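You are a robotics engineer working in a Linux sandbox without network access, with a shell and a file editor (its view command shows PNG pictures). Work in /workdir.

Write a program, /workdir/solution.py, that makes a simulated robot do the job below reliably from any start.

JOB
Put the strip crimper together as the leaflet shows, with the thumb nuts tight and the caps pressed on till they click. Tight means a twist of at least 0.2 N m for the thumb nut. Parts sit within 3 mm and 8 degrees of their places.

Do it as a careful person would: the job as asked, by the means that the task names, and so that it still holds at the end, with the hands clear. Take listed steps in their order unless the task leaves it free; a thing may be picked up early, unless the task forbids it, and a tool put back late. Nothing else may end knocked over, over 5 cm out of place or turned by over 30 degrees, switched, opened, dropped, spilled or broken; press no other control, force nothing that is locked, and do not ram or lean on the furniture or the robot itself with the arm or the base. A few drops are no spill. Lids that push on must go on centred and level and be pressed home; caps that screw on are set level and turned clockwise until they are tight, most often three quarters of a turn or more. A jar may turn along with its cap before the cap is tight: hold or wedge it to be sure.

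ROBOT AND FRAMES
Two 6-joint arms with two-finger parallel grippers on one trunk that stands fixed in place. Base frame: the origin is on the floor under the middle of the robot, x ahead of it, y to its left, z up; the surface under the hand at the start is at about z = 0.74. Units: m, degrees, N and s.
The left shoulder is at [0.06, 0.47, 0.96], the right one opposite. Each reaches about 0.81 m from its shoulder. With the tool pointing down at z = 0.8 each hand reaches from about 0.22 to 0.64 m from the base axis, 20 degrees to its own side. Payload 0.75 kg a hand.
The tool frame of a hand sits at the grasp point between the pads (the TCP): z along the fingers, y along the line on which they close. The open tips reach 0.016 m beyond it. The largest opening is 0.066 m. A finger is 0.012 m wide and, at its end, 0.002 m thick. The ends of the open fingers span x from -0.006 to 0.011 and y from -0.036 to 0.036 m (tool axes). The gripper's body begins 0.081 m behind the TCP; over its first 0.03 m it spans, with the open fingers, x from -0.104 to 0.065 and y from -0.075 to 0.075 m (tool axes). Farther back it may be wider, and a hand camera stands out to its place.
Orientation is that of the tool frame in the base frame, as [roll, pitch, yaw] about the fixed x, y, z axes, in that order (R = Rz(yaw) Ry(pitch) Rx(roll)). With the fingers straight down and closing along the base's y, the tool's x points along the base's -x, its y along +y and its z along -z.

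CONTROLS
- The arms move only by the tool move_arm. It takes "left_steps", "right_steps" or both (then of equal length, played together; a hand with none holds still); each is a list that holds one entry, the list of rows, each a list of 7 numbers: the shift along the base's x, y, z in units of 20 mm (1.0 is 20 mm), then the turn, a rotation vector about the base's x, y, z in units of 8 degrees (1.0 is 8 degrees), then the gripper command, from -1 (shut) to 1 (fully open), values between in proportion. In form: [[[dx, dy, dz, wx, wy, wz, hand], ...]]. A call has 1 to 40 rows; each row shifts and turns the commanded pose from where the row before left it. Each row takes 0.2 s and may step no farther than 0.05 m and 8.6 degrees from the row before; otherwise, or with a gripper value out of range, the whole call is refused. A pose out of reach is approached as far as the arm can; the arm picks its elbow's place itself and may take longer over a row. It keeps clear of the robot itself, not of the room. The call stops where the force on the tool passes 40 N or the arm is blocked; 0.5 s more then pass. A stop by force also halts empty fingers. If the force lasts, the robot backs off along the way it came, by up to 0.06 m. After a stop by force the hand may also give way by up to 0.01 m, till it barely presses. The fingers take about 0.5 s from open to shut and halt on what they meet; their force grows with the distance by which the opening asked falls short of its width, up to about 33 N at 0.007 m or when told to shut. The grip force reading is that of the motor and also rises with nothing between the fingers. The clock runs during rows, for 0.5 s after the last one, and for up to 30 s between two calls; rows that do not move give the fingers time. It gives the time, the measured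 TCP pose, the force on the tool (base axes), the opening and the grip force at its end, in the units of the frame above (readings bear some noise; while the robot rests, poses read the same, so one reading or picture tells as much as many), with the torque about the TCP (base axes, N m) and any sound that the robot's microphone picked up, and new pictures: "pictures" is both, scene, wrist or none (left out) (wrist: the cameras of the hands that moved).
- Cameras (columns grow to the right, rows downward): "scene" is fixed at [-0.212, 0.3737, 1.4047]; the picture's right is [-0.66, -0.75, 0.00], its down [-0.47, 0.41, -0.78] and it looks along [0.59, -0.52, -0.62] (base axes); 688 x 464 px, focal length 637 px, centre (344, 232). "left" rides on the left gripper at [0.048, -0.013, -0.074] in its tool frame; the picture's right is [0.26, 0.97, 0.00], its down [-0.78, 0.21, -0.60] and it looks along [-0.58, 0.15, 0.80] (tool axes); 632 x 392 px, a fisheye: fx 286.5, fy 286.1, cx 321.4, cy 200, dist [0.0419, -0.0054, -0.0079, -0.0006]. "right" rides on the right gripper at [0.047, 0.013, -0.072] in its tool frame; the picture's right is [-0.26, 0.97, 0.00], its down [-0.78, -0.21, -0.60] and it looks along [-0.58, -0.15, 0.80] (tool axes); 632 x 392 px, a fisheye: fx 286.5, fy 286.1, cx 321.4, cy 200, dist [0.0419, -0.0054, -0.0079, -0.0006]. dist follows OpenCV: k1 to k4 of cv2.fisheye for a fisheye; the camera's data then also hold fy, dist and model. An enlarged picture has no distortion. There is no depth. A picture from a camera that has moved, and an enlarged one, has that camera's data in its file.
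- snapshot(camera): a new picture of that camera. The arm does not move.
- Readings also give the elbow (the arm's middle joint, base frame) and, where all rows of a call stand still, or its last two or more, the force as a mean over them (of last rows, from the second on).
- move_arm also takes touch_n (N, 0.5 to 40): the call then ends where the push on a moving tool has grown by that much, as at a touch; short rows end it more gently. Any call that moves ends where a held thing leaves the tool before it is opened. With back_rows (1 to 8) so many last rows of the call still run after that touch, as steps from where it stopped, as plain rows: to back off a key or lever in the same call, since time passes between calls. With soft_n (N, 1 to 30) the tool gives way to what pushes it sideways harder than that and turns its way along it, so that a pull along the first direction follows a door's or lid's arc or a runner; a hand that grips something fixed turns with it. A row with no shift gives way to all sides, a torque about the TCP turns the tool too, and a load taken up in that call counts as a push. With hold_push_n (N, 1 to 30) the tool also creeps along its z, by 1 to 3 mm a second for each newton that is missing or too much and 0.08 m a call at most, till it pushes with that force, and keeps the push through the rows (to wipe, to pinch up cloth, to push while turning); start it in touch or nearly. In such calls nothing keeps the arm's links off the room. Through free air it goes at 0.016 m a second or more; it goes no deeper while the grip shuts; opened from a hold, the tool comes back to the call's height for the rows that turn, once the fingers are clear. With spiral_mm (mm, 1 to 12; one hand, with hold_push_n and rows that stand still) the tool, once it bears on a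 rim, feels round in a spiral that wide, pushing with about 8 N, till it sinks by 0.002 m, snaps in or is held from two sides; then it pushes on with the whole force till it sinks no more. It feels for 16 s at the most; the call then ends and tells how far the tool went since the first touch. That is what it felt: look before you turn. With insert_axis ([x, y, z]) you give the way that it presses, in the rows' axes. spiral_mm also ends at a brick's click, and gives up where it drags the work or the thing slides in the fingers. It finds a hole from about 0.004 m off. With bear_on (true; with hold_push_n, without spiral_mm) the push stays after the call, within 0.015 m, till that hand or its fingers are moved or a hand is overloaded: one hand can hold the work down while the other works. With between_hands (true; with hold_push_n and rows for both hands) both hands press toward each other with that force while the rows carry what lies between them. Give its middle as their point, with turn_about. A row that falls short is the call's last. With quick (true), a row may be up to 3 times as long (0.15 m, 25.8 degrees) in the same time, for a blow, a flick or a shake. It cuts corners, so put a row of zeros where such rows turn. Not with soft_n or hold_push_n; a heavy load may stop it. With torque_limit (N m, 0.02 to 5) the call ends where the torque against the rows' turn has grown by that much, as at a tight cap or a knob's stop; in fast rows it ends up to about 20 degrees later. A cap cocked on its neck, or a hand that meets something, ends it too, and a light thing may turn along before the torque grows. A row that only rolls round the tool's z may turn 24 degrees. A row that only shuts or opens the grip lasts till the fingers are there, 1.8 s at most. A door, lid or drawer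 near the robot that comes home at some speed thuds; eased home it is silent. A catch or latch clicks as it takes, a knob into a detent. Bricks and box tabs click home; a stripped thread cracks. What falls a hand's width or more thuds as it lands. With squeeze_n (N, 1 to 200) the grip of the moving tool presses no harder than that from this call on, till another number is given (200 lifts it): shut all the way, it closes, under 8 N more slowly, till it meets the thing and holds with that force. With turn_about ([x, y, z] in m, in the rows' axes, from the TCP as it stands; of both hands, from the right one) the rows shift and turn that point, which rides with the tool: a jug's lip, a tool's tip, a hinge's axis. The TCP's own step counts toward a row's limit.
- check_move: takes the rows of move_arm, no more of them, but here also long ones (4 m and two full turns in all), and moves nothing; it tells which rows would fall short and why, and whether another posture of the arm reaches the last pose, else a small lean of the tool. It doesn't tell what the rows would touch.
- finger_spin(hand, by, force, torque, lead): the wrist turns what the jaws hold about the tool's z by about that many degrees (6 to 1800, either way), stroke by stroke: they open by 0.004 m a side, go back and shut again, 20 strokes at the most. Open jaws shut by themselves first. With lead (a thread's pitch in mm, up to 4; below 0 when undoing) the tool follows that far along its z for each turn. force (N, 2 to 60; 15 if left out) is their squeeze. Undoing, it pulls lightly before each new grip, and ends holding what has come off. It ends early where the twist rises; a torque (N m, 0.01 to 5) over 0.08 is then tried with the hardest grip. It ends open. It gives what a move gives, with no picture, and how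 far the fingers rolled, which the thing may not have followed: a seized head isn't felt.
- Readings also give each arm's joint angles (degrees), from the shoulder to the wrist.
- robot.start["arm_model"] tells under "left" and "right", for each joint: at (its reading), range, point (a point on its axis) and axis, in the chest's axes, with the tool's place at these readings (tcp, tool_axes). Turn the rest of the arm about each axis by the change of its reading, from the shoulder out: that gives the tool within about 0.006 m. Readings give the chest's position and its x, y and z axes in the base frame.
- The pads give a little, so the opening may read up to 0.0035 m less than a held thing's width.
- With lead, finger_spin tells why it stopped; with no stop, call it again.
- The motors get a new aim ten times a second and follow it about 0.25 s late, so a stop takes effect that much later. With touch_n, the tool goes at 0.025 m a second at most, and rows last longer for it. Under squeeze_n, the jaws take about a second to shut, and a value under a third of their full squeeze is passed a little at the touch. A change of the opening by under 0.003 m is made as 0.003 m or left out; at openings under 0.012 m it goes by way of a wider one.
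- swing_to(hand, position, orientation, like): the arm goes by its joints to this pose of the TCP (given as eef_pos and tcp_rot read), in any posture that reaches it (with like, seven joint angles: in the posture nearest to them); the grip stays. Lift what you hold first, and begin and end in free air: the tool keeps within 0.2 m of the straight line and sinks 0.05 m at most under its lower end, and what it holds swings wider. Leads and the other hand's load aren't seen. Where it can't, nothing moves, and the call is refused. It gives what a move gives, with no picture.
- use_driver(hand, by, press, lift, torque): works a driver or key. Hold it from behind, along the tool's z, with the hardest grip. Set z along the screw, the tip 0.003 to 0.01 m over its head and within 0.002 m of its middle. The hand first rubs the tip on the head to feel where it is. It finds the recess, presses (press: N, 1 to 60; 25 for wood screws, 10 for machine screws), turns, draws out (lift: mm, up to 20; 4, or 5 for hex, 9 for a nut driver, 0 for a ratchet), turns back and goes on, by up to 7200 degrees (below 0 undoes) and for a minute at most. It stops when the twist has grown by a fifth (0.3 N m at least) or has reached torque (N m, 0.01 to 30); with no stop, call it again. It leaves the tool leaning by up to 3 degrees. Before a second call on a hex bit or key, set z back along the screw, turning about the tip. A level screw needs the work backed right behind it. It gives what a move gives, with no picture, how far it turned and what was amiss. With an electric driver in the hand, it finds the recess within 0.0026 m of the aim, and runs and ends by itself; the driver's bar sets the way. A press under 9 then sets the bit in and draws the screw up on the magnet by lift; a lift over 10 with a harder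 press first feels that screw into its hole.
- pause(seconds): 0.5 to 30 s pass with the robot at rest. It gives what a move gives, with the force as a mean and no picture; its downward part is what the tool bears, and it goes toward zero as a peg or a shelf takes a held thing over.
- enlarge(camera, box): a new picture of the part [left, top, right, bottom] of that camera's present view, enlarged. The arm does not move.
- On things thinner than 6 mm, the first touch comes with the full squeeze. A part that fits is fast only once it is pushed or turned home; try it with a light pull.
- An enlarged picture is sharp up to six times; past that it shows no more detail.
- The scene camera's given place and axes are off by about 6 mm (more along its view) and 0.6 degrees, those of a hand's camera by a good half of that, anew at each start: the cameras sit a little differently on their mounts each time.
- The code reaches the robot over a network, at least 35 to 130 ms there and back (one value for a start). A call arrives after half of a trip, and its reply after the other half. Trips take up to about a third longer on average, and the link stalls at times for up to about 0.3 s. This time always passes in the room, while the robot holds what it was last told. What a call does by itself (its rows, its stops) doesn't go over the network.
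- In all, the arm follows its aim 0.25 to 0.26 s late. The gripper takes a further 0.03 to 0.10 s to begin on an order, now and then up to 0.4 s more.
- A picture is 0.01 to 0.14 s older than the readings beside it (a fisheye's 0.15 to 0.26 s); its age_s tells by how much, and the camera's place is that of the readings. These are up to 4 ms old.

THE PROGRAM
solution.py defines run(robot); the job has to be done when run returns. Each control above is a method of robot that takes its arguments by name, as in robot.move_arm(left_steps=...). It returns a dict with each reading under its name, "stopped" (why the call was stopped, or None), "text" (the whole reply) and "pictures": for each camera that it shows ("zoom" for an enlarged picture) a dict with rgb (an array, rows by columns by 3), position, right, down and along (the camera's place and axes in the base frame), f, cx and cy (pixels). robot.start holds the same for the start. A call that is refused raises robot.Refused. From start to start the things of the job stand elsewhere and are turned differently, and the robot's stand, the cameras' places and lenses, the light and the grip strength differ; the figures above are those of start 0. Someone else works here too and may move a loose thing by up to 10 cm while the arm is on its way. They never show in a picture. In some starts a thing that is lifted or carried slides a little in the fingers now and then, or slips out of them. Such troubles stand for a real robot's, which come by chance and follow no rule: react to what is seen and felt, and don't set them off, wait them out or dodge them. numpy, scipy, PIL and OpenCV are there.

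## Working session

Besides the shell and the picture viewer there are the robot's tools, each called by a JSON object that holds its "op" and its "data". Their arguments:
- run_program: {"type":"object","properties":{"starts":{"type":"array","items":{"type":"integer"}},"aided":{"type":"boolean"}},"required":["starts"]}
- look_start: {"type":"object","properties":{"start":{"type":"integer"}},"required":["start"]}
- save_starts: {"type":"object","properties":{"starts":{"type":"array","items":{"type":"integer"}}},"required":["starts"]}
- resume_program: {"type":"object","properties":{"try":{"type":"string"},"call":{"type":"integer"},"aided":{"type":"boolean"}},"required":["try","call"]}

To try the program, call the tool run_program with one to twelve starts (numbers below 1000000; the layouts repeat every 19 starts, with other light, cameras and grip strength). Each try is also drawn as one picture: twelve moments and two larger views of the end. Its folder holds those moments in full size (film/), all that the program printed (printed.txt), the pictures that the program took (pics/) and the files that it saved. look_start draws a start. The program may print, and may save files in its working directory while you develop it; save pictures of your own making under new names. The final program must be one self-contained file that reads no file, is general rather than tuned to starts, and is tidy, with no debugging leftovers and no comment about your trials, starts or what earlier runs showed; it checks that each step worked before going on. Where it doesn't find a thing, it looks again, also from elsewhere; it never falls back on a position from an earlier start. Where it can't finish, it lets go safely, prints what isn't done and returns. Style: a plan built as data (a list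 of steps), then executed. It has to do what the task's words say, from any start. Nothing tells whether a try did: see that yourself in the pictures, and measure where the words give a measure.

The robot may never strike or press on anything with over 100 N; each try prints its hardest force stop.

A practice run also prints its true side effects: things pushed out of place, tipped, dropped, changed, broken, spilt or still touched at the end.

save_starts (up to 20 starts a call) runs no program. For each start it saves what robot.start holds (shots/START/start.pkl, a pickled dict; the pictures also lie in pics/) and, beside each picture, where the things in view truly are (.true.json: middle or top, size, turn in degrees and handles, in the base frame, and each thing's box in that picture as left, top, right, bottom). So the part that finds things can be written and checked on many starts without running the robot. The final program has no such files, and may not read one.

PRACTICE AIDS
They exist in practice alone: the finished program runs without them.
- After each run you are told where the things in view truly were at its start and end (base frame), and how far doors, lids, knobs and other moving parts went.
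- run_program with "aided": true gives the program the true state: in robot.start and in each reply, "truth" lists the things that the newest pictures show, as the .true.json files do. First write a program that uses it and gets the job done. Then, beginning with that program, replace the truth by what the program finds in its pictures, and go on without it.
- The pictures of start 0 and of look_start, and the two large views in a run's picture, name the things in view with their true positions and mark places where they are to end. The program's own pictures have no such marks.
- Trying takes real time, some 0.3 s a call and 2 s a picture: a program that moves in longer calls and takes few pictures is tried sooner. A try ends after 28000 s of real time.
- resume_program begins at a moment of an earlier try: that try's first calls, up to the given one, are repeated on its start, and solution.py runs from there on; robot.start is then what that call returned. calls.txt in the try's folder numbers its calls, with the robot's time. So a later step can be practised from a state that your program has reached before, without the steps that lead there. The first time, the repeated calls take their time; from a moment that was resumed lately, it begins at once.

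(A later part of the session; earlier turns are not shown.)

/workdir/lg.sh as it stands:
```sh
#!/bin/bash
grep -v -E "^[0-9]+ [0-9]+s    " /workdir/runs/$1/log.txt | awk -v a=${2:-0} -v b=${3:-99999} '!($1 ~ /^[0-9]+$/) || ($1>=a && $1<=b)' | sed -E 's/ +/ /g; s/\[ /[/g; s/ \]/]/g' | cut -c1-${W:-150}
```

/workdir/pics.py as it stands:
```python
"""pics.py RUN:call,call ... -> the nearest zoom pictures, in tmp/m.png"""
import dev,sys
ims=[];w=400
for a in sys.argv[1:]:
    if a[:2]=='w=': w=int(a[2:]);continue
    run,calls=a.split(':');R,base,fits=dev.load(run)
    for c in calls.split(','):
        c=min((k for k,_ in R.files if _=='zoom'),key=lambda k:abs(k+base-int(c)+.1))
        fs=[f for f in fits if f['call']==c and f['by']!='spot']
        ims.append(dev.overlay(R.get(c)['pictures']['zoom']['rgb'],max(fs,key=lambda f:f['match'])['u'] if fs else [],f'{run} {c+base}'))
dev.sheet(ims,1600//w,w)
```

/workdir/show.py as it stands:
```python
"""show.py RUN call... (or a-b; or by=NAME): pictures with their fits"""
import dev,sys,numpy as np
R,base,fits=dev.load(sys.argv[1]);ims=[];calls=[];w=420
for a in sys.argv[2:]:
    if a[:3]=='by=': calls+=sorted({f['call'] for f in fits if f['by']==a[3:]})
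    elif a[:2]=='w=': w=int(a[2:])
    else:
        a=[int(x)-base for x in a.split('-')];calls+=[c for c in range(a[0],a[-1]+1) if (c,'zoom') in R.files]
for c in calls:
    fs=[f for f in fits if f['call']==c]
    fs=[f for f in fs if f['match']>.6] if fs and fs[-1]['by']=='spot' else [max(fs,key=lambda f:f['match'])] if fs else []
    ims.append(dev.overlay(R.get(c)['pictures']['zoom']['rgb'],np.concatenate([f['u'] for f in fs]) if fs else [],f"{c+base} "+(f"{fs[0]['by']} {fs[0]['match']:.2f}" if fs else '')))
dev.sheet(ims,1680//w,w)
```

```bash
cd /workdir && cat src/6_detect.py src/3_shapes.py
```

```text
# --------------------------------------------------------------------------------------- finding parts

# What each kind shows from above: the rings on its top, the colour of the band between two radii as ranges of
# log(red / green), log(blue / green) and log(brightness), and the share of its edges that can be told from afar.
Looks = namedtuple('Looks', 'rings band colour plain', defaults=(1.,))
BLACK, PALE = ((-.22, .22), (-.28, .22), (0, 4.75)), ((-.25, .2), (-.17, .2), (4.35, 9))
RED = (.45, 2), (-.28, .2), (0, 9)
LOOKS = {
    SLEEVE: Looks((3.6, 7.8), (4.5, 7), BLACK, .9),
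    KNOB: Looks((6.3,), (8, 18), BLACK),
    BUSH: Looks((3.7, 5.7), (4.2, 5.2), ((-.4, .25), (-.2, .2), (4.1, 9))),
    PLAIN: Looks((6.3,), (8, 17), PALE),
    BRIDGE: Looks((12.4,), (14, 18), PALE),
    COLLAR: Looks((6.7, 12.7), (8, 11.5), ((.25, .9), (-.85, -.15), (0, 9)), .85),
    GUIDE: Looks((3.6, 10.8), (5, 9.5), ((0, .4), (-1.9, -.55), (0, 9)), .8),
    NUT: Looks((3.7, 12.5), (5, 11), ((-.08, .45), (-1.4, -.15), (0, 9))),
    GREEN_CAP: Looks((7.9,), (0, 6), ((-1.5, -.3), (-1.2, -.3), (0, 9))),
    RED_CAP: Looks((10.9,), (0, 9), RED),
    DRIVING: Looks((6.3,), (7.3, 9), RED),
}
CELL = MM
SURFACES = 2 * MM       # trays and mats lie about this much, give or take as much, above the table


@dataclass(eq=False)
class Part:
    kind: Kind
    T: np.ndarray
    match: float = 1.

    @property
    def middle(self):
        return apply(self.T, EZ * self.kind.height / 2)


def footprint(look, height):
    """The ranges of x and y that a picture shows on a level plane."""
    camera, picture = look.arm.camera(look.q), look.picture
    corners = np.c_[(np.array([[0, 0], [0, 1], [1, 0], [1, 1]]) * picture.size - picture.centre) / picture.focal, [1] * 4]
    rays = unit(corners @ camera[:3, :3].T)
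    hits = camera[:2, 3] + rays[:, :2] * ((camera[2, 3] - height) / np.maximum(-rays[:, 2], .5))[:, None]
    return (np.arange(low, high, CELL) for low, high in zip(hits.min(0), hits.max(0)))


def edge_field(rgb):
    """Colour edges as complex numbers: the square of their contrast, at twice the angle of their normal."""
    logs = np.log(rgb + 20)
    return ((cv2.Sobel(logs, -1, 0, 1) + 1j * cv2.Sobel(logs, -1, 1, 0)) ** 2).mean(2) / 64


def agreement(field, kernel):
    """How well edges run as a kernel has them, at each place."""
    return sum(cv2.filter2D(np.float32(part(field)), -1, part(kernel), borderType=cv2.BORDER_CONSTANT)
               for part in (np.real, np.imag))


def ring_kernel(inner, outer):
    half = int(outer) + 2
    at = np.add.outer(np.arange(-half, half + 1), 1j * np.arange(-half, half + 1))
    weight = np.clip(abs(at) - inner + 1, 0, 1) * np.clip(outer - abs(at) + 1, 0, 1)
    return weight / weight.sum() * np.exp(2j * np.angle(at))


def fit_part(look, kind, T, spread, reach, others=(), turned=0., covered=None):
    """Fits a part near the pose `T` in the room, or near some `others`; it may be `turned` that much either way."""
    camera, covered = look.arm.camera(look.q), covered or look.arm.covers(look.opening)
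    fits = []
    for start in T, *others:
        start = inv(camera) @ start
        if kind.period and turned:
            turns = np.arange(-turned, turned, min(kind.period / 8, 3 * DEG))
            start = best_pose(look.picture, [start @ turn(EZ * angle) for angle in turns], kind.model, covered, 4)
        fits.append(fit_edges(look.picture, start, kind.model, covered, spread, reach, pivot=EZ * kind.height / 2))
    fit = max(fits, key=lambda fit: fit.match * fit.count)
    return fit._replace(T=camera @ fit.T, match=min(fit.match / kind.clarity, 1))


def spot(look, table, kinds=LOOKS):
    """The parts that stand upright in a picture."""
    eye, level = look.arm.camera(look.q)[:3, 3], table + .02
    xs, ys = footprint(look, level)
    rgb, seen = flattened(look, level, xs, ys)
    field = edge_field(rgb)
    field = field / (abs(field) + .02 ** 2) * seen
    logs = np.log(rgb + 10)
    shades = logs[..., 0] - logs[..., 1], logs[..., 2] - logs[..., 1], logs.mean(2)
    found = []
    for kind in kinds:
        rings, band, colour, plain = LOOKS[kind]
        foot = table + SURFACES + (.011 if kind is BRIDGE else 0)
        top = foot + kind.height - kind.dome
        scale = (eye[2] - level) / (eye[2] - top)
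        right_colour = np.all([(shade > low) & (shade < high) for shade, (low, high) in zip(shades, colour)], 0)
        share = cv2.filter2D(np.float32(right_colour & seen), -1, abs(ring_kernel(*np.multiply(band, scale))))
        if share.max() < .6:
            continue
        roundness = np.min([agreement(field, ring_kernel(r * scale, r * scale)) for r in rings], 0)
        score = roundness * share * (share > .6)
        peaks = np.argwhere((score > .42) & (score == cv2.dilate(score, np.ones((15, 15)))))
        for i, j in sorted(peaks, key=lambda peak: -score[tuple(peak)])[:5]:
            centre = eye[:2] + (np.array([xs[i], ys[j]]) - eye[:2]) / scale
            T = upright([*centre, foot])
            if kind is BRIDGE:
                turns = [T @ turn(EZ * angle) @ shift(-EX * SHAFT.x) for angle in np.arange(0, 360, 2) * DEG]
                camera = look.arm.camera(look.q)
                T = camera @ best_pose(look.picture, [inv(camera) @ T for T in turns], kind.model,
                                       look.arm.covers(look.opening), 5)
            fit = fit_part(look, kind, T, [.4 * DEG, .4 * DEG, 5 * DEG, .004, .004, .003], .003,
                           turned=kind.period / 2 * (kind is not BRIDGE))
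            match = min(fit.match / plain, 1)
            if match > .6 and abs(fit.T[2, 3] - foot) < .009:
                found.append(Part(kind, fit.T, match * score[i, j] ** .5))
    return distinct(found)


def distinct(parts):
    """Of sightings that stand in each other's place, the best."""
    kept = []
    for part in sorted(parts, key=lambda part: -part.match):
        if all(norm((part.middle - other.middle)[:2]) > .8 * (part.kind.radius + other.kind.radius) for other in kept):
            kept.append(part)
    return kept


def find_trays(looks, table):
    """The poses of the trays, from pictures that together show the table."""
    cell, top = 2 * MM, table + TRAY_RIM
    xs, ys = np.arange(.1, .75, cell), np.arange(-.8, .5, cell)
    fields, seen = zip(*((edge_field(rgb), seen) for rgb, seen in (flattened(look, top, xs, ys) for look in looks)))
    field = sum(f / (abs(f) + .03 ** 2) * s for f, s in zip(fields, seen)) / np.maximum(sum(seen), 1)
    yaws, scores, trays = np.arange(-45, 45, 1.5) * DEG, [], []
    for yaw in yaws:
        places, normals = (TRAY_EDGES[:, k] @ rot(EZ * yaw).T for k in (0, 2))
        kernel = np.zeros((191, 191), complex)
        kernel[(*(np.round(places[:, :2] / cell).astype(int) + 95).T,)] = (normals @ [1, 1j, 0]) ** 2 / len(places)
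        scores.append(agreement(field, kernel))
    scores = np.array(scores)
    while scores.max() > .68:
        k, i, j = np.unravel_index(scores.argmax(), scores.shape)
        trays.append(upright([xs[i], ys[j], top], yaws[k]))
        scores[:, (abs(xs - xs[i])[:, None] < .24) & (abs(ys - ys[j]) < .24)] = 0
    return trays


def refit_tray(look, tray):
    """The pose of a tray, put right if a picture shows enough of its rim."""
    camera = look.arm.camera(look.q)
    fit = fit_edges(look.picture, inv(camera) @ tray, lambda eye: TRAY_EDGES, look.arm.covers(look.opening),
                    [.01 * DEG, .01 * DEG, DEG, .003, .003, .0001], .006)
    return upright((camera @ fit.T)[:3, 3], heading(camera @ fit.T)) if fit.count > 25 and fit.match > .6 else tray
# ------------------------------------------------------------------------------------------ the things

@dataclass(eq=False)
class Kind:
    """A kind of part.  Its frame lies under its middle, with z up its axis."""
    name: str
    radius: float
    height: float
    bore: float             # radius of the hole in its top
    fixed: np.ndarray       # edges that do not depend on the view
    solids: list            # (radius or outline, bottom, top) of what hides its edges
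    period: float = 0.      # the turn after which it looks the same; 0 if it is round
    dome: float = 0.        # the height of its rounded top
    clarity: float = 1.     # the share of its edges that stand out; glossy sides mirror what is round them

    def __post_init__(self):
        def radii(outline):
            rim = polygon(outline, 0, 40)[:, 0]
            return np.interp(np.arange(720) * DEG / 2, np.arctan2(rim[:, 1], rim[:, 0]), norm(rim), period=2 * np.pi)
        self.solids = [(r if np.isscalar(r) else radii(r), z0, z1) for r, z0, z1 in self.solids]

    def model(self, eye):
        e = [self.fixed] + [flanks(r, z0, z1, eye) for r, z0, z1 in self.solids if np.isscalar(r)]
        if self.dome:
            centre, size = EZ * (self.height - self.dome), np.array([self.radius, self.radius, self.dome])
            view = (eye - centre) / size
            side = unit(np.cross(view, EZ))
            axes = np.array([side, np.cross(side, unit(view)), unit(view)])
            rim = (radial(np.linspace(.1, np.pi - .1, 30)) * np.sqrt(1 - norm(view) ** -2) + EZ / norm(view)) @ axes
            e.append(edges(centre + rim * size, np.cross(rim, view) * size, rim * size))
        e = np.concatenate(e)
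        return e[~self.hides(e[:, 0], eye)]

    def hides(self, X, eye):
        ray = X[:, None] + unit(eye - X)[:, None] * np.geomspace(.4 * MM, .07, 40)[:, None]
        r, angle, z = norm(ray[..., :2]), np.arctan2(ray[..., 1], ray[..., 0]), ray[..., 2]
        hidden = np.zeros(len(X), bool)
        for outline, z0, z1 in self.solids:
            if not np.isscalar(outline):
                outline = outline[np.round(angle / DEG * 2).astype(int)]
            hidden |= ((r < outline - 5e-5) & (r > self.bore + 5e-5) & (z > z0) & (z < z1 - 5e-5)).any(1)
        return hidden


CHAMFER = .6 * MM


def tube(name, r, h, bore, chamfers_show=True, clarity=1.):
    c = CHAMFER
    fixed = [circle(r - c, h), circle(r, c / 3), circle(bore + c, h, 24)]
    fixed += [circle(r, h - c), circle(bore, h - c, 24)] * chamfers_show
    return Kind(name, r, h, bore + c, np.concatenate(fixed), [(r, c / 3, h - c)], clarity=clarity)


def cap(name, r, h, dome):
    return Kind(name, r, h, 0, circle(r, 0, 60), [(r, 0, h - dome)], dome=dome, clarity=.85)


def rollers():
    tooth = np.array([[18.53, -1.85, 0], [21, -1.46, 0], [23.15, -.61, 0]]) * MM
    tooth = np.r_[tooth, tooth[::-1] * [1, -1, 1]]
    flutes = np.concatenate([tooth @ rot(EZ * k * 20 * DEG).T for k in range(18)])
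    hexagon = .0112 * radial(np.arange(6) * 60 * DEG)
    body = [polygon(flutes, .024), polygon(flutes, 0)]
    hub = [circle(.00633, .047), polygon(hexagon, .047, 6), circle(.0117, .024), circle(.0117, .0344)]
    return (Kind('plain roller', .023, .024, .00633, np.concatenate(body + [circle(.00633, .024)]),
                 [(flutes, 0, .024)], 20 * DEG),
            Kind('driving roller', .023, .047, .00633, np.concatenate(body + hub),
                 [(flutes, 0, .024), (.0117, .024, .0344), (hexagon, .035, .047)], 60 * DEG))


def knob():
    angle = np.arange(48) * 7.5 * DEG
    lobes = radial(angle) * (.0227 + .00227 * np.cos(6 * angle))[:, None]
    fixed = [polygon(lobes, .02, 2), polygon(lobes, 0, 2), circle(.0063, .02)]
    return Kind('knob', .025, .02, .0063, np.concatenate(fixed), [(lobes, 0, .02)], 60 * DEG)


def thumb_nut():
    knurl = radial(np.arange(72) * 5 * DEG) * np.resize([1, .97], 72)[:, None]
    fixed = [polygon(.0124 * knurl, .014), polygon(.013 * knurl, .0134), polygon(.013 * knurl, .0045),
             circle(.00385, .014, 24)]
    return Kind('thumb nut', .013, .014, .0039, np.concatenate(fixed), [(.013 * knurl, .0045, .0134)], 10 * DEG,
                clarity=.8)


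def bridge_plate():
    corners = [radial((np.linspace(0, 90, 5) + 90 * k) * DEG) * .012 + [x * .083, y * .008, 0]
               for k, (x, y) in enumerate([(1, 1), (-1, 1), (-1, -1), (1, -1)])]
    outline = np.concatenate(corners)
    fixed = [polygon(outline, z) for z in (0, .007)]
    fixed += [line([-.08, y, z], [.08, y, z], 30, EY * y) for y in (-.02, .02) for z in (0, .007)]
    fixed += [circle(.0124, .007, 30, (.0218, 0))] + [circle(.0034, .007, 16, (x, 0)) for x in (-.078, -.0218, .078)]
    return Kind('bridge plate', .02, .007, 0, np.concatenate(fixed), [(outline, 0, .007)], 360 * DEG)


SLEEVE = tube('spacer sleeve', .008, .034, .00335)
BUSH = tube('steel bush', .006, .034, .00335, clarity=.8)
COLLAR = tube('bronze collar', .013, .009, .00635, chamfers_show=False)
GUIDE = tube('guide roller', .011, .030, .00335)
GREEN_CAP = cap('green cap', .008, .013, .004)
RED_CAP = cap('red cap', .011, .0145, .0055)
PLAIN, DRIVING = rollers()
KNOB, NUT, BRIDGE = knob(), thumb_nut(), bridge_plate()

# The base's frame lies in the middle of its top.  Its posts: place, radius, height and chamfer.
Post = namedtuple('Post', 'name x y radius height chamfer')
STUD_A = Post('outer stud', -.078, .022, .00296, .053, .0011)
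STUD_B = Post('middle stud', -.0218, .022, .00296, .053, .0011)
STUD_C = Post('other outer stud', .078, .022, .00296, .053, .0011)
SHAFT = Post('shaft', .0218, .022, .00594, .073, .0015)
PIN_A = Post('pin', -.0235, -.038, .00296, .039, .0011)
PIN_B = Post('other pin', .0235, -.038, .00296, .039, .0011)
POSTS = STUD_A, STUD_B, STUD_C, SHAFT, PIN_A, PIN_B
BASE_HALF, BASE_SIDE, BASE_FILLET = np.array([.1, .06]), .0144, .00293
BASE_TOP = .016     # above the table


def base_outline(eye):
    """The outline of the base's slab, whose edges are rounded."""
    e = []
    for axis, sign in (0, 1), (0, -1), (1, 1), (1, -1):
        out, along = np.eye(3)[axis] * sign, np.eye(3)[1 - axis]
        depth = BASE_SIDE - BASE_FILLET if eye @ out > BASE_HALF[axis] else BASE_FILLET
        core = out * (BASE_HALF[axis] - BASE_FILLET) - EZ * depth
        n = unit(np.cross(along, eye - core))
        n *= np.sign(n @ out)
        half = along * (BASE_HALF[1 - axis] - .006)
        e.append(line(core + BASE_FILLET * n - half, core + BASE_FILLET * n + half, 50 if axis else 30, n, BLUER))
    return np.concatenate(e)


def base_model(eye):
    e = [base_outline(eye)]
    for _, x, y, r, h, c in POSTS:
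        e += [circle(r - .9 * c, h, 16, (x, y)), circle(r, h - 1.1 * c, 20, (x, y)), circle(r, 0, 12, (x, y)),
              flanks(r, .003, h - c, eye, 8, (x, y))]
    e = np.concatenate(e)
    return e[~behind_cylinders(e[:, 0], eye, [(x, y, r - 2e-4, 0, h - 1.3 * c) for _, x, y, r, h, c in POSTS])]


# A tray is a square with rounded corners.  Its frame lies in its middle, level with the top of its rim.
TRAY_HALF, TRAY_CORNER, TRAY_WALL = .13, .012, .005
TRAY_RIM, TRAY_FLOOR = .012, .004   # above the table
TRAY_EDGES = polygon(TRAY_HALF * np.array([[1, 1], [-1, 1], [-1, -1], [1, -1]]), 0, 80)


def beyond_rim(tray, X):
    """How far points lie outside the middle of a tray's rim, seen from above; negative in the tray."""
    d = abs(apply(inv(tray), X)[..., :2]) - TRAY_HALF + TRAY_CORNER
    return norm(d.clip(0)) + d.max(-1).clip(None, 0) - TRAY_CORNER + TRAY_WALL / 2


# A hand's frame lies between the ends of its fingers.  Each finger is a pyramid; its faces lie, at a height d above
# its end, at a + b d from the middle (half width) or from the opening's side (inner and outer face).
HALF_WIDTH, OUTER_HALF_WIDTH, INNER_FACE, OUTER_FACE = (.0051, .345), (.0048, .205), (0, .097), (.0019, .44)
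TIPS = shift([.0034, 0, .016])     # the hand in the axes of the TCP
WIDEST = .066


def finger_edges(opening):
    def corner(width, face, x, y, d):
        return np.array([x * (width[0] + width[1] * d), y * (opening / 2 + face[0] + face[1] * d), -d])
    e = []
    for y in -1, 1:
        far, near, outer = (HALF_WIDTH, INNER_FACE, -1, y), (HALF_WIDTH, INNER_FACE, 1, y), \
            (OUTER_HALF_WIDTH, OUTER_FACE, 1, y)
        e += [line(corner(*far, 0), corner(*far, .03), 20, (-1, -y, 0), DARKER),
              line(corner(*near, 0), corner(*far, 0), 10, (0, -y, 1), DARKER),
              line(corner(*outer, 0), corner(*outer, .03), 20, (1, y, 1), DARKER)]
    return np.concatenate(e)


def behind_fingers(X, eye, opening, margin=.7 * MM):
    hidden = np.zeros(len(X), bool)
    half = opening / 2
    for y in -1, 1:
        blade = [(0, 0, 1, margin), (0, -y, -INNER_FACE[1], margin - half),
                 (0, y, OUTER_FACE[1], half + OUTER_FACE[0] + margin)]
        blade += [(x, 0, HALF_WIDTH[1], HALF_WIDTH[0] + margin) for x in (-1, 1)]
        root = [(0, 0, 1, -.047), (0, -y, 0, -half - .007), (0, y, 0, half + .05), (1, 0, 0, .023), (-1, 0, 0, .023)]
        hidden |= behind_planes(X, eye, blade) | behind_planes(X, eye, root)
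    return hidden
```

```bash
cd /workdir && cat dev.py | head -120; cat tmp/chk6.py; python3 pics.py 024_start246:704,706,975,977 024_start338:711,713 w=700
```

```text
"""dev harness: records calls, replays them offline"""
import pickle,glob,json,time,os,sys,numpy as np,cv2
np.set_printoptions(precision=4,suppress=True,linewidth=170)
def strip(r):
    d={k:v for k,v in r.items() if k!='pictures'}
    d['pictures']={c:{k:v for k,v in p.items() if k!='rgb'} for c,p in (r.get('pictures') or {}).items()};return d
class Rec:
    def __init__(s,robot):
        s._r=robot;s.start=robot.start;s.Refused=robot.Refused;s.log=[('start',{},strip(robot.start))];s.tag=None
    def __getattr__(s,n):
        if n[0]=='_': raise AttributeError(n)
        f=getattr(s._r,n)
        def g(**kw):
            t=time.time();r=f(**kw);d=strip(r);d['wall']=time.time()-t;d['tag']=s.tag;s.log.append((n,kw,d));return r
        return g
    def save(s): pickle.dump(s.log,open('log.pkl','wb'))
class Replay:
    class Refused(Exception): pass
    def __init__(s,d):
        s.d=d;s.log=pickle.load(open(d+'/log.pkl','rb'));s.i=0;s.tag=None;s.files={}
        fs={c:sorted(glob.glob(f'{d}/pics/*_{c}.png'),key=lambda f:int(os.path.basename(f).split('_')[0])) for c in('zoom','left','right','scene')}
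        for i,(n,kw,r) in list(enumerate(s.log))[::-1]:
            for c in r['pictures']:
                if fs[c]: s.files[i,c]=fs[c].pop()
        s.start=s.get(0)
    def get(s,i):
        r=dict(s.log[i][2]);r['pictures']={c:dict(p,rgb=cv2.imread(s.files[i,c])[...,::-1].copy()) for c,p in r['pictures'].items() if (i,c) in s.files};return r
    def __getattr__(s,n):
        if n[0]=='_': raise AttributeError(n)
        def g(**kw):
            s.i+=1;assert s.log[s.i][0]==n,(s.i,n,s.log[s.i][0]);return s.get(s.i)
        return g
def source(): return ''.join(open(f).read() for f in sorted(glob.glob('/workdir/src/*.py')))
def truth(d):
    t=json.load(open(d));return t['things'] if isinstance(t,dict) else t
ROBOT=None;G=None;ECHO=1;BASE_CALLS=0
def calls(): return BASE_CALLS+len(ROBOT.log)-1
def log(*a,level=1):
    if ROBOT is None or isinstance(ROBOT,Replay):
        if level<=ECHO:print(ROBOT.i if ROBOT else '',*a)
        return
    with open('log.txt','a') as f: print(calls(),f"{max(l[2].get('clock',0) for l in ROBOT.log[-6:]):.0f}s",'  '*(level-1),*a,file=f)
def checkpoint(job,name):
    if ROBOT is None or isinstance(ROBOT,Replay): log('=== step',name);return
    ids={id(v):k for k,v in G.items() if isinstance(v,(type,G['Kind']))}
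    class P(pickle.Pickler):
        def persistent_id(s,o): return 'robot' if o is ROBOT else ids.get(id(o))
    with open(f'ck_{calls()}.pkl','wb') as f: P(f).dump(job)
    log('=== step',name,G['PLAN'][name].kind.name if isinstance(name,int) else '');save_all()
def restore(fn):
    class U(pickle.Unpickler):
        def persistent_load(s,k): return ROBOT if k=='robot' else G[k]
    job=U(open(fn,'rb')).load()
    for a in job.arms: a.__dict__.setdefault('gains',np.ones(3))
    return job
FITS=[]
def hook():
    """records every edge fit for show.py"""
    P=G['Picture'];init=P.__init__
    def new_init(s,d,*a): init(s,d,*a);s.call=len(ROBOT.log)-1
    P.__init__=new_init
    fe=G['fit_edges'];fp=G['fit_part'];ctx={}
    def fit_edges(picture,T,model,covered,*a,**k):
        fit=fe(picture,T,model,covered,*a,**k)
        f=sys._getframe(1);names=[]
        while f and len(names)<4: names.append(f.f_code.co_name);f=f.f_back
        def px(T):
            e=G['in_sight'](picture,T,model,covered);return picture.pixel(G['apply'](T,e[:,0])).astype(np.float16)
        FITS.append(dict(call=picture.call,by=[n for n in names if n!='fit_part'][0],T0=T,T=fit.T,match=fit.match,u=px(fit.T),**ctx));return fit
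    def fit_part(look,kind,T,*a,**k):
        ctx.update(kind=kind.name,side=look.arm.side,q=look.q,opening=look.opening,offsets=look.arm.offsets,mount=look.arm.mount,world=T)
        try: return fp(look,kind,T,*a,**k)
        finally: ctx.clear()
    G['fit_edges']=fit_edges;G['fit_part']=fit_part
def save_all():
    ROBOT.save();pickle.dump((BASE_CALLS,FITS),open('fits.pkl','wb'))
def load(run):
    """offline: the replay, the base call, the fits"""
    global ROBOT,G,ECHO
    if G is None: G={};exec(source(),G)
    ROBOT=Replay('/workdir/runs/'+run);base,fits=pickle.load(open(f'/workdir/runs/{run}/fits.pkl','rb'));return ROBOT,base,fits
class Zero:
    start=None
def look_of(R,f):
    if Zero.start is None: Zero.start=pickle.load(open('/workdir/shots/0/start.pkl','rb'))
    class S: start=dict(Zero.start,**{k:v for k,v in R.start.items() if k in('arm_model','chest position')})
    arm=G['Arm'](S,f['side']);arm.q,arm.offsets,arm.mount,arm.opening=f['q'],f['offsets'],f['mount'],f['opening']
    return G['Look'](arm,f['q'],f['opening'],G['Picture'](R.get(f['call'])['pictures']['zoom']))
def overlay(rgb,u,text=''):
    im=np.ascontiguousarray(rgb[...,::-1])
    for p in np.float32(u): cv2.circle(im,(int(p[0]*8+.5),int(p[1]*8+.5)),10,(255,0,255),-1,cv2.LINE_AA,3)
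    cv2.putText(im,text,(4,20),0,.7,(0,255,255),2);return im
def sheet(ims,cols=4,w=420,fn='/workdir/tmp/m.png'):
    ims=[cv2.resize(i,(w,w),interpolation=cv2.INTER_AREA) for i in ims];cols=min(cols,len(ims));ims+=[ims[0]*0]*(-len(ims)%cols)
    cv2.imwrite(fn,np.vstack([np.hstack(ims[i:i+cols]) for i in range(0,len(ims),cols)]))
def first_job(run):
    R,base,fits=load(run);ck=sorted(glob.glob(f'/workdir/runs/{run}/ck_*.pkl'),key=lambda f:int(f.split('_')[-1][:-4]))
    return R,restore(ck[0]),int(ck[0].split('_')[-1][:-4]),fits
def job_at(run,call):
    R,base,fits=load(run);ck=sorted(glob.glob(f'/workdir/runs/{run}/ck_*.pkl'),key=lambda f:int(f.split('_')[-1][:-4]))
    return R,restore([c for c in ck if int(c.split('_')[-1][:-4])<=call][-1]),fits
def look_at(R,job,c):
    """the look of call c, with the job's arms"""
    side=R.log[c][1]['camera'];arm=getattr(job,side)
    r=next(R.log[i][2] for i in range(c-1,-1,-1) if R.log[i][2].get(side+'_eef_pos'));arm.read(r)
    return G['Look'](arm,arm.q,arm.opening,G['Picture'](R.get(c)['pictures']['zoom'],arm.gains))
def survey_looks(R,job,end):
    cs=[c for c in range(end+1) if R.log[c][0]=='enlarge'];cs=[c for c in cs if R.log[c][1]['box'][2]-R.log[c][1]['box'][0]==260]
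    return [look_at(R,job,c) for c in cs]
RUNS=['017_start0','017_start1','019_start192','017_start3','019_start194','017_start5','019_start196','017_start7','017_start8','019_start199','019_start200','019_start201','019_start202','019_start203','019_start204','017_start15','017_start16','019_start207','019_start208']
import sys;sys.path.insert(0,'/workdir')
import dev,numpy as np
for a in sys.argv[1:]:
    run,c=a.split(':');c=int(c)
    R,job,fits=dev.job_at(run,c);G=dev.G
    look=dev.look_at(R,job,c)
    d=G['distinct'];G['distinct']=lambda p:p
    print(run,c,[(p.kind.name,p.T[:3,3].round(3).tolist(),round(float(p.match),2)) for p in G['spot'](look,.74)])
    G['distinct']=d
    print('    fits',[(f['kind'],round(f['match'],2),round(float((look.arm.camera(look.q)@f['T'])[2,3]),4)) for f in fits if f['call']==c and f['by']=='spot'])
```

View /workdir/tmp/m.png

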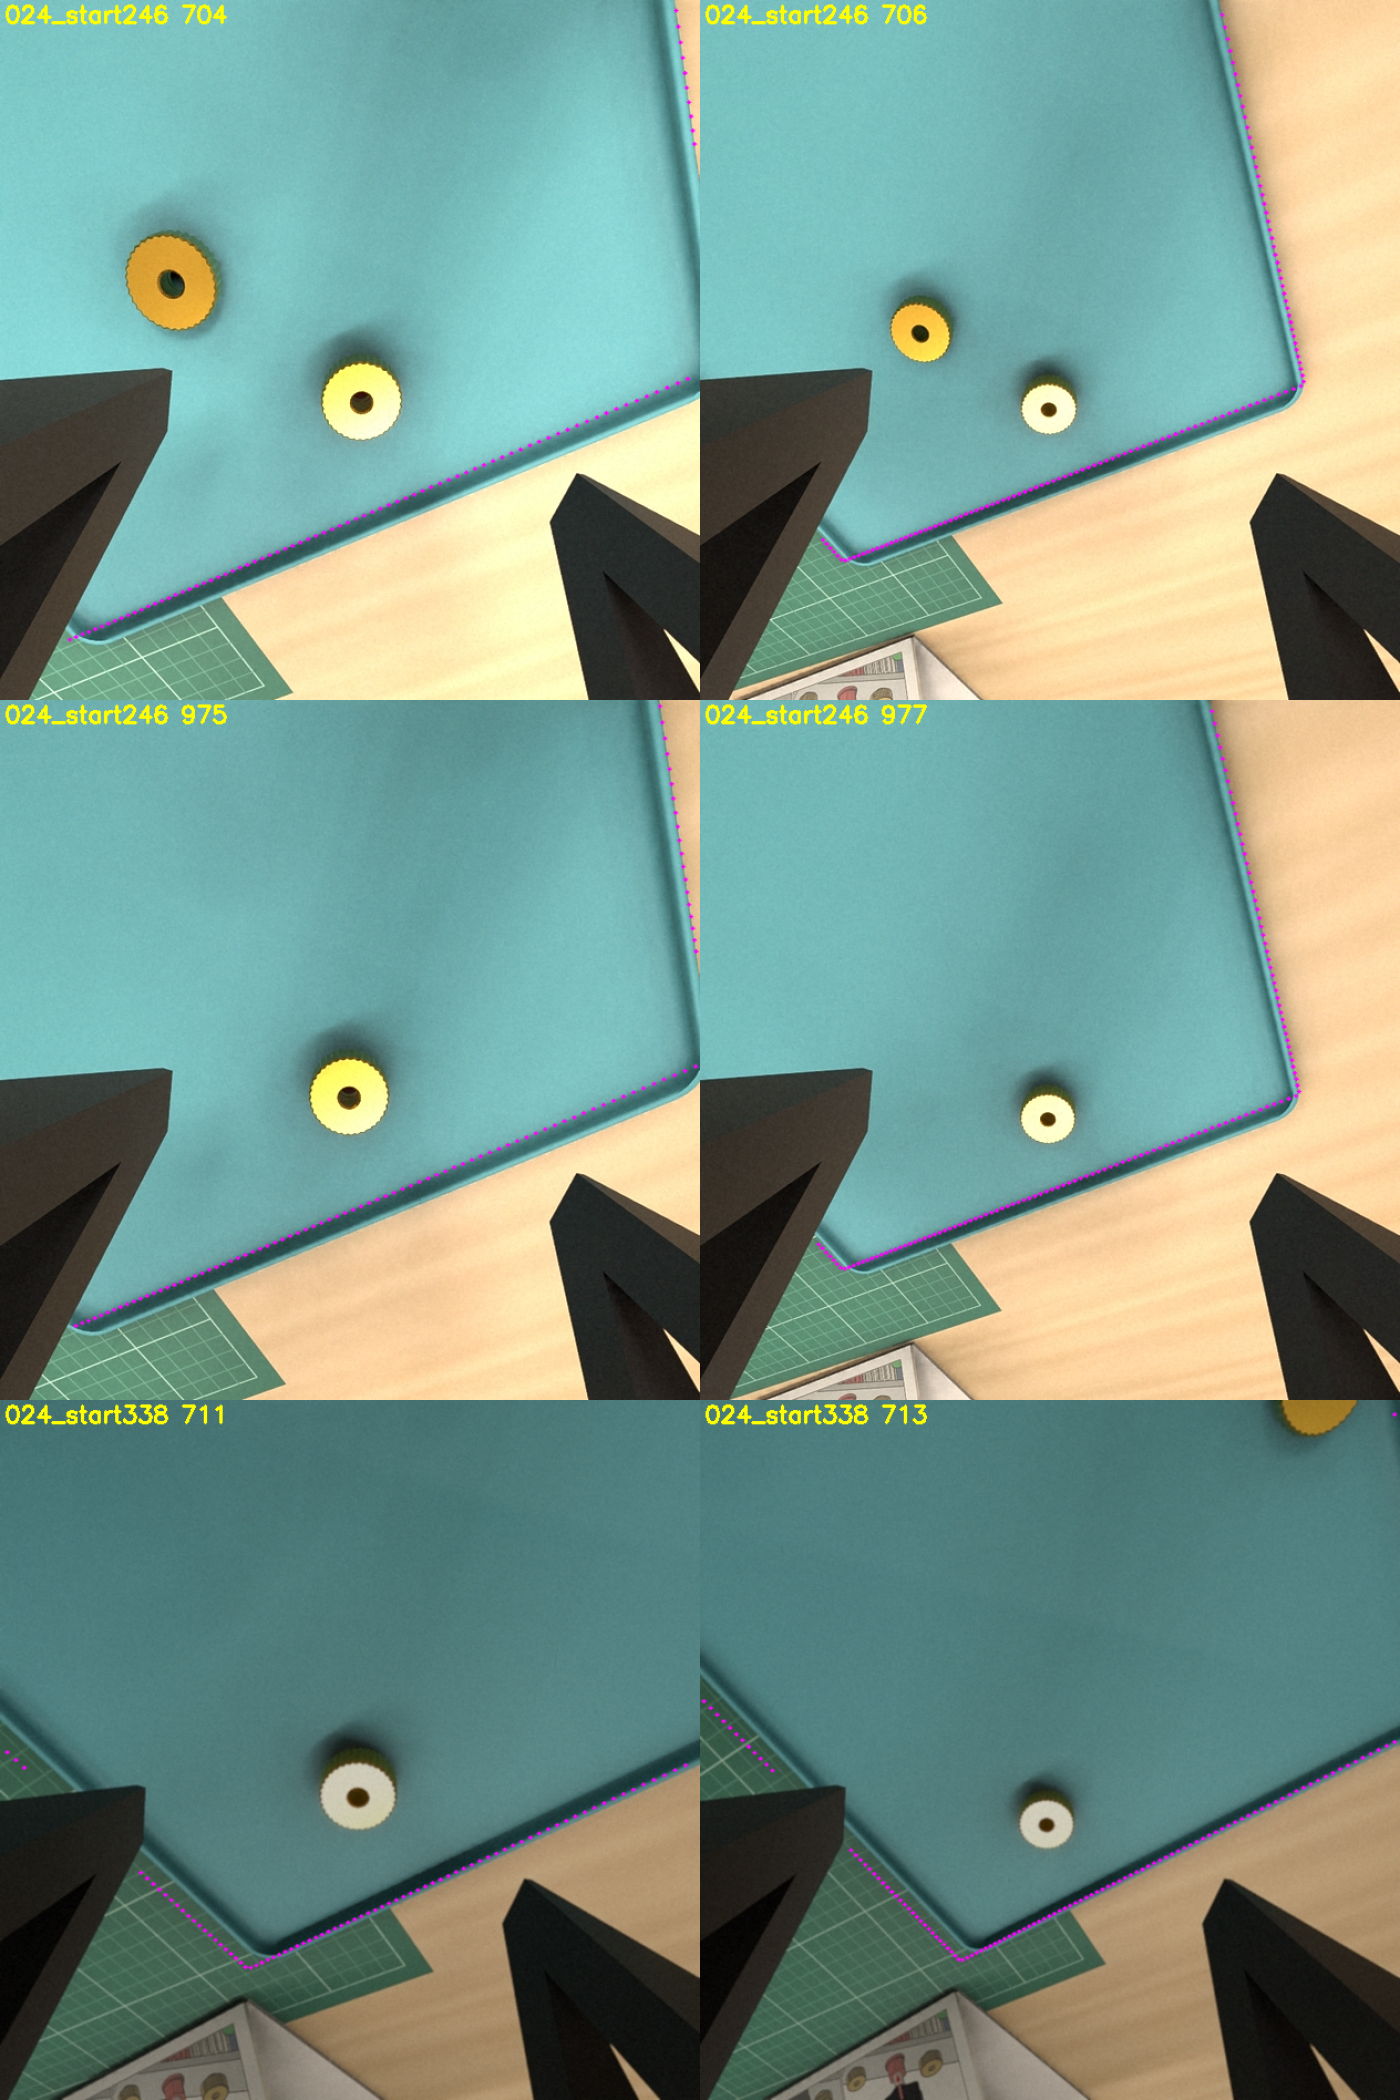

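```bash
cd /workdir && ./lg.sh 024_start326 500 545; python3 pics.py 024_start326:527,529,532,534 w=700; ls runs/024_start326/film
```

```text
503 660s gate 0.039 from [-0.2 -0.2 0.6] dip [0.6 -0.4 -2.2] push [0.4 -0.6 -4.4] to [0.4 -0.6 -4.4] [2.1 1.3 3.1]
504 662s press 5 [0.19 -0.34 31.92] [4.6 2.9 9.] 
505 663s press 8 [0.3 -0.33 30.9] [2.7 2.9 15.6] snap
510 668s check 1 [0.1 0. 0. -0.1 0.1 -0.5]
510 668s === step 11 bridge plate
510 668s far 0.475
513 672s grasp bridge plate right yaw -90 lean 0 cost 1.5
516 678s close 0.99 [-0.4 -0.7 -0.1]
519 682s shut [-0.2 -0.2 -0.5] opening 0.0392 26.3
522 688s TROUBLE the right arm was stopped: stopped in row 8 (right hand): the held thing left the tool; the commanded pose is now the measured one
526 693s base 0.83 311 [-0.02 0. 0.32 -1.09 0.59 -0.37]
526 693s base 0.84 312 [-0. 0.05 0.33 -1.1 0.59 -0.36]
528 695s base 0.84 279 [0.01 -0. -0.14 0.42 -0.4 -0.06]
529 695s check 0.4 [-0. -0.3 0.1 -0.4 0.1 0.5]
530 695s check 0.51 [0.2 0.2 0. -0.2 0.6 10.2]
530 695s far 0.475
532 697s gone bridge plate [0.467 -0.255 0.745]
534 700s gone bridge plate [0.467 -0.255 0.745]
00_0s.png
01_50s.png
02_112s.png
03_157s.png
04_246s.png
05_384s.png
06_588s.png
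07_768s.png
08_949s.png
09_1110s.png
10_1370s.png
11_1654s.png
```

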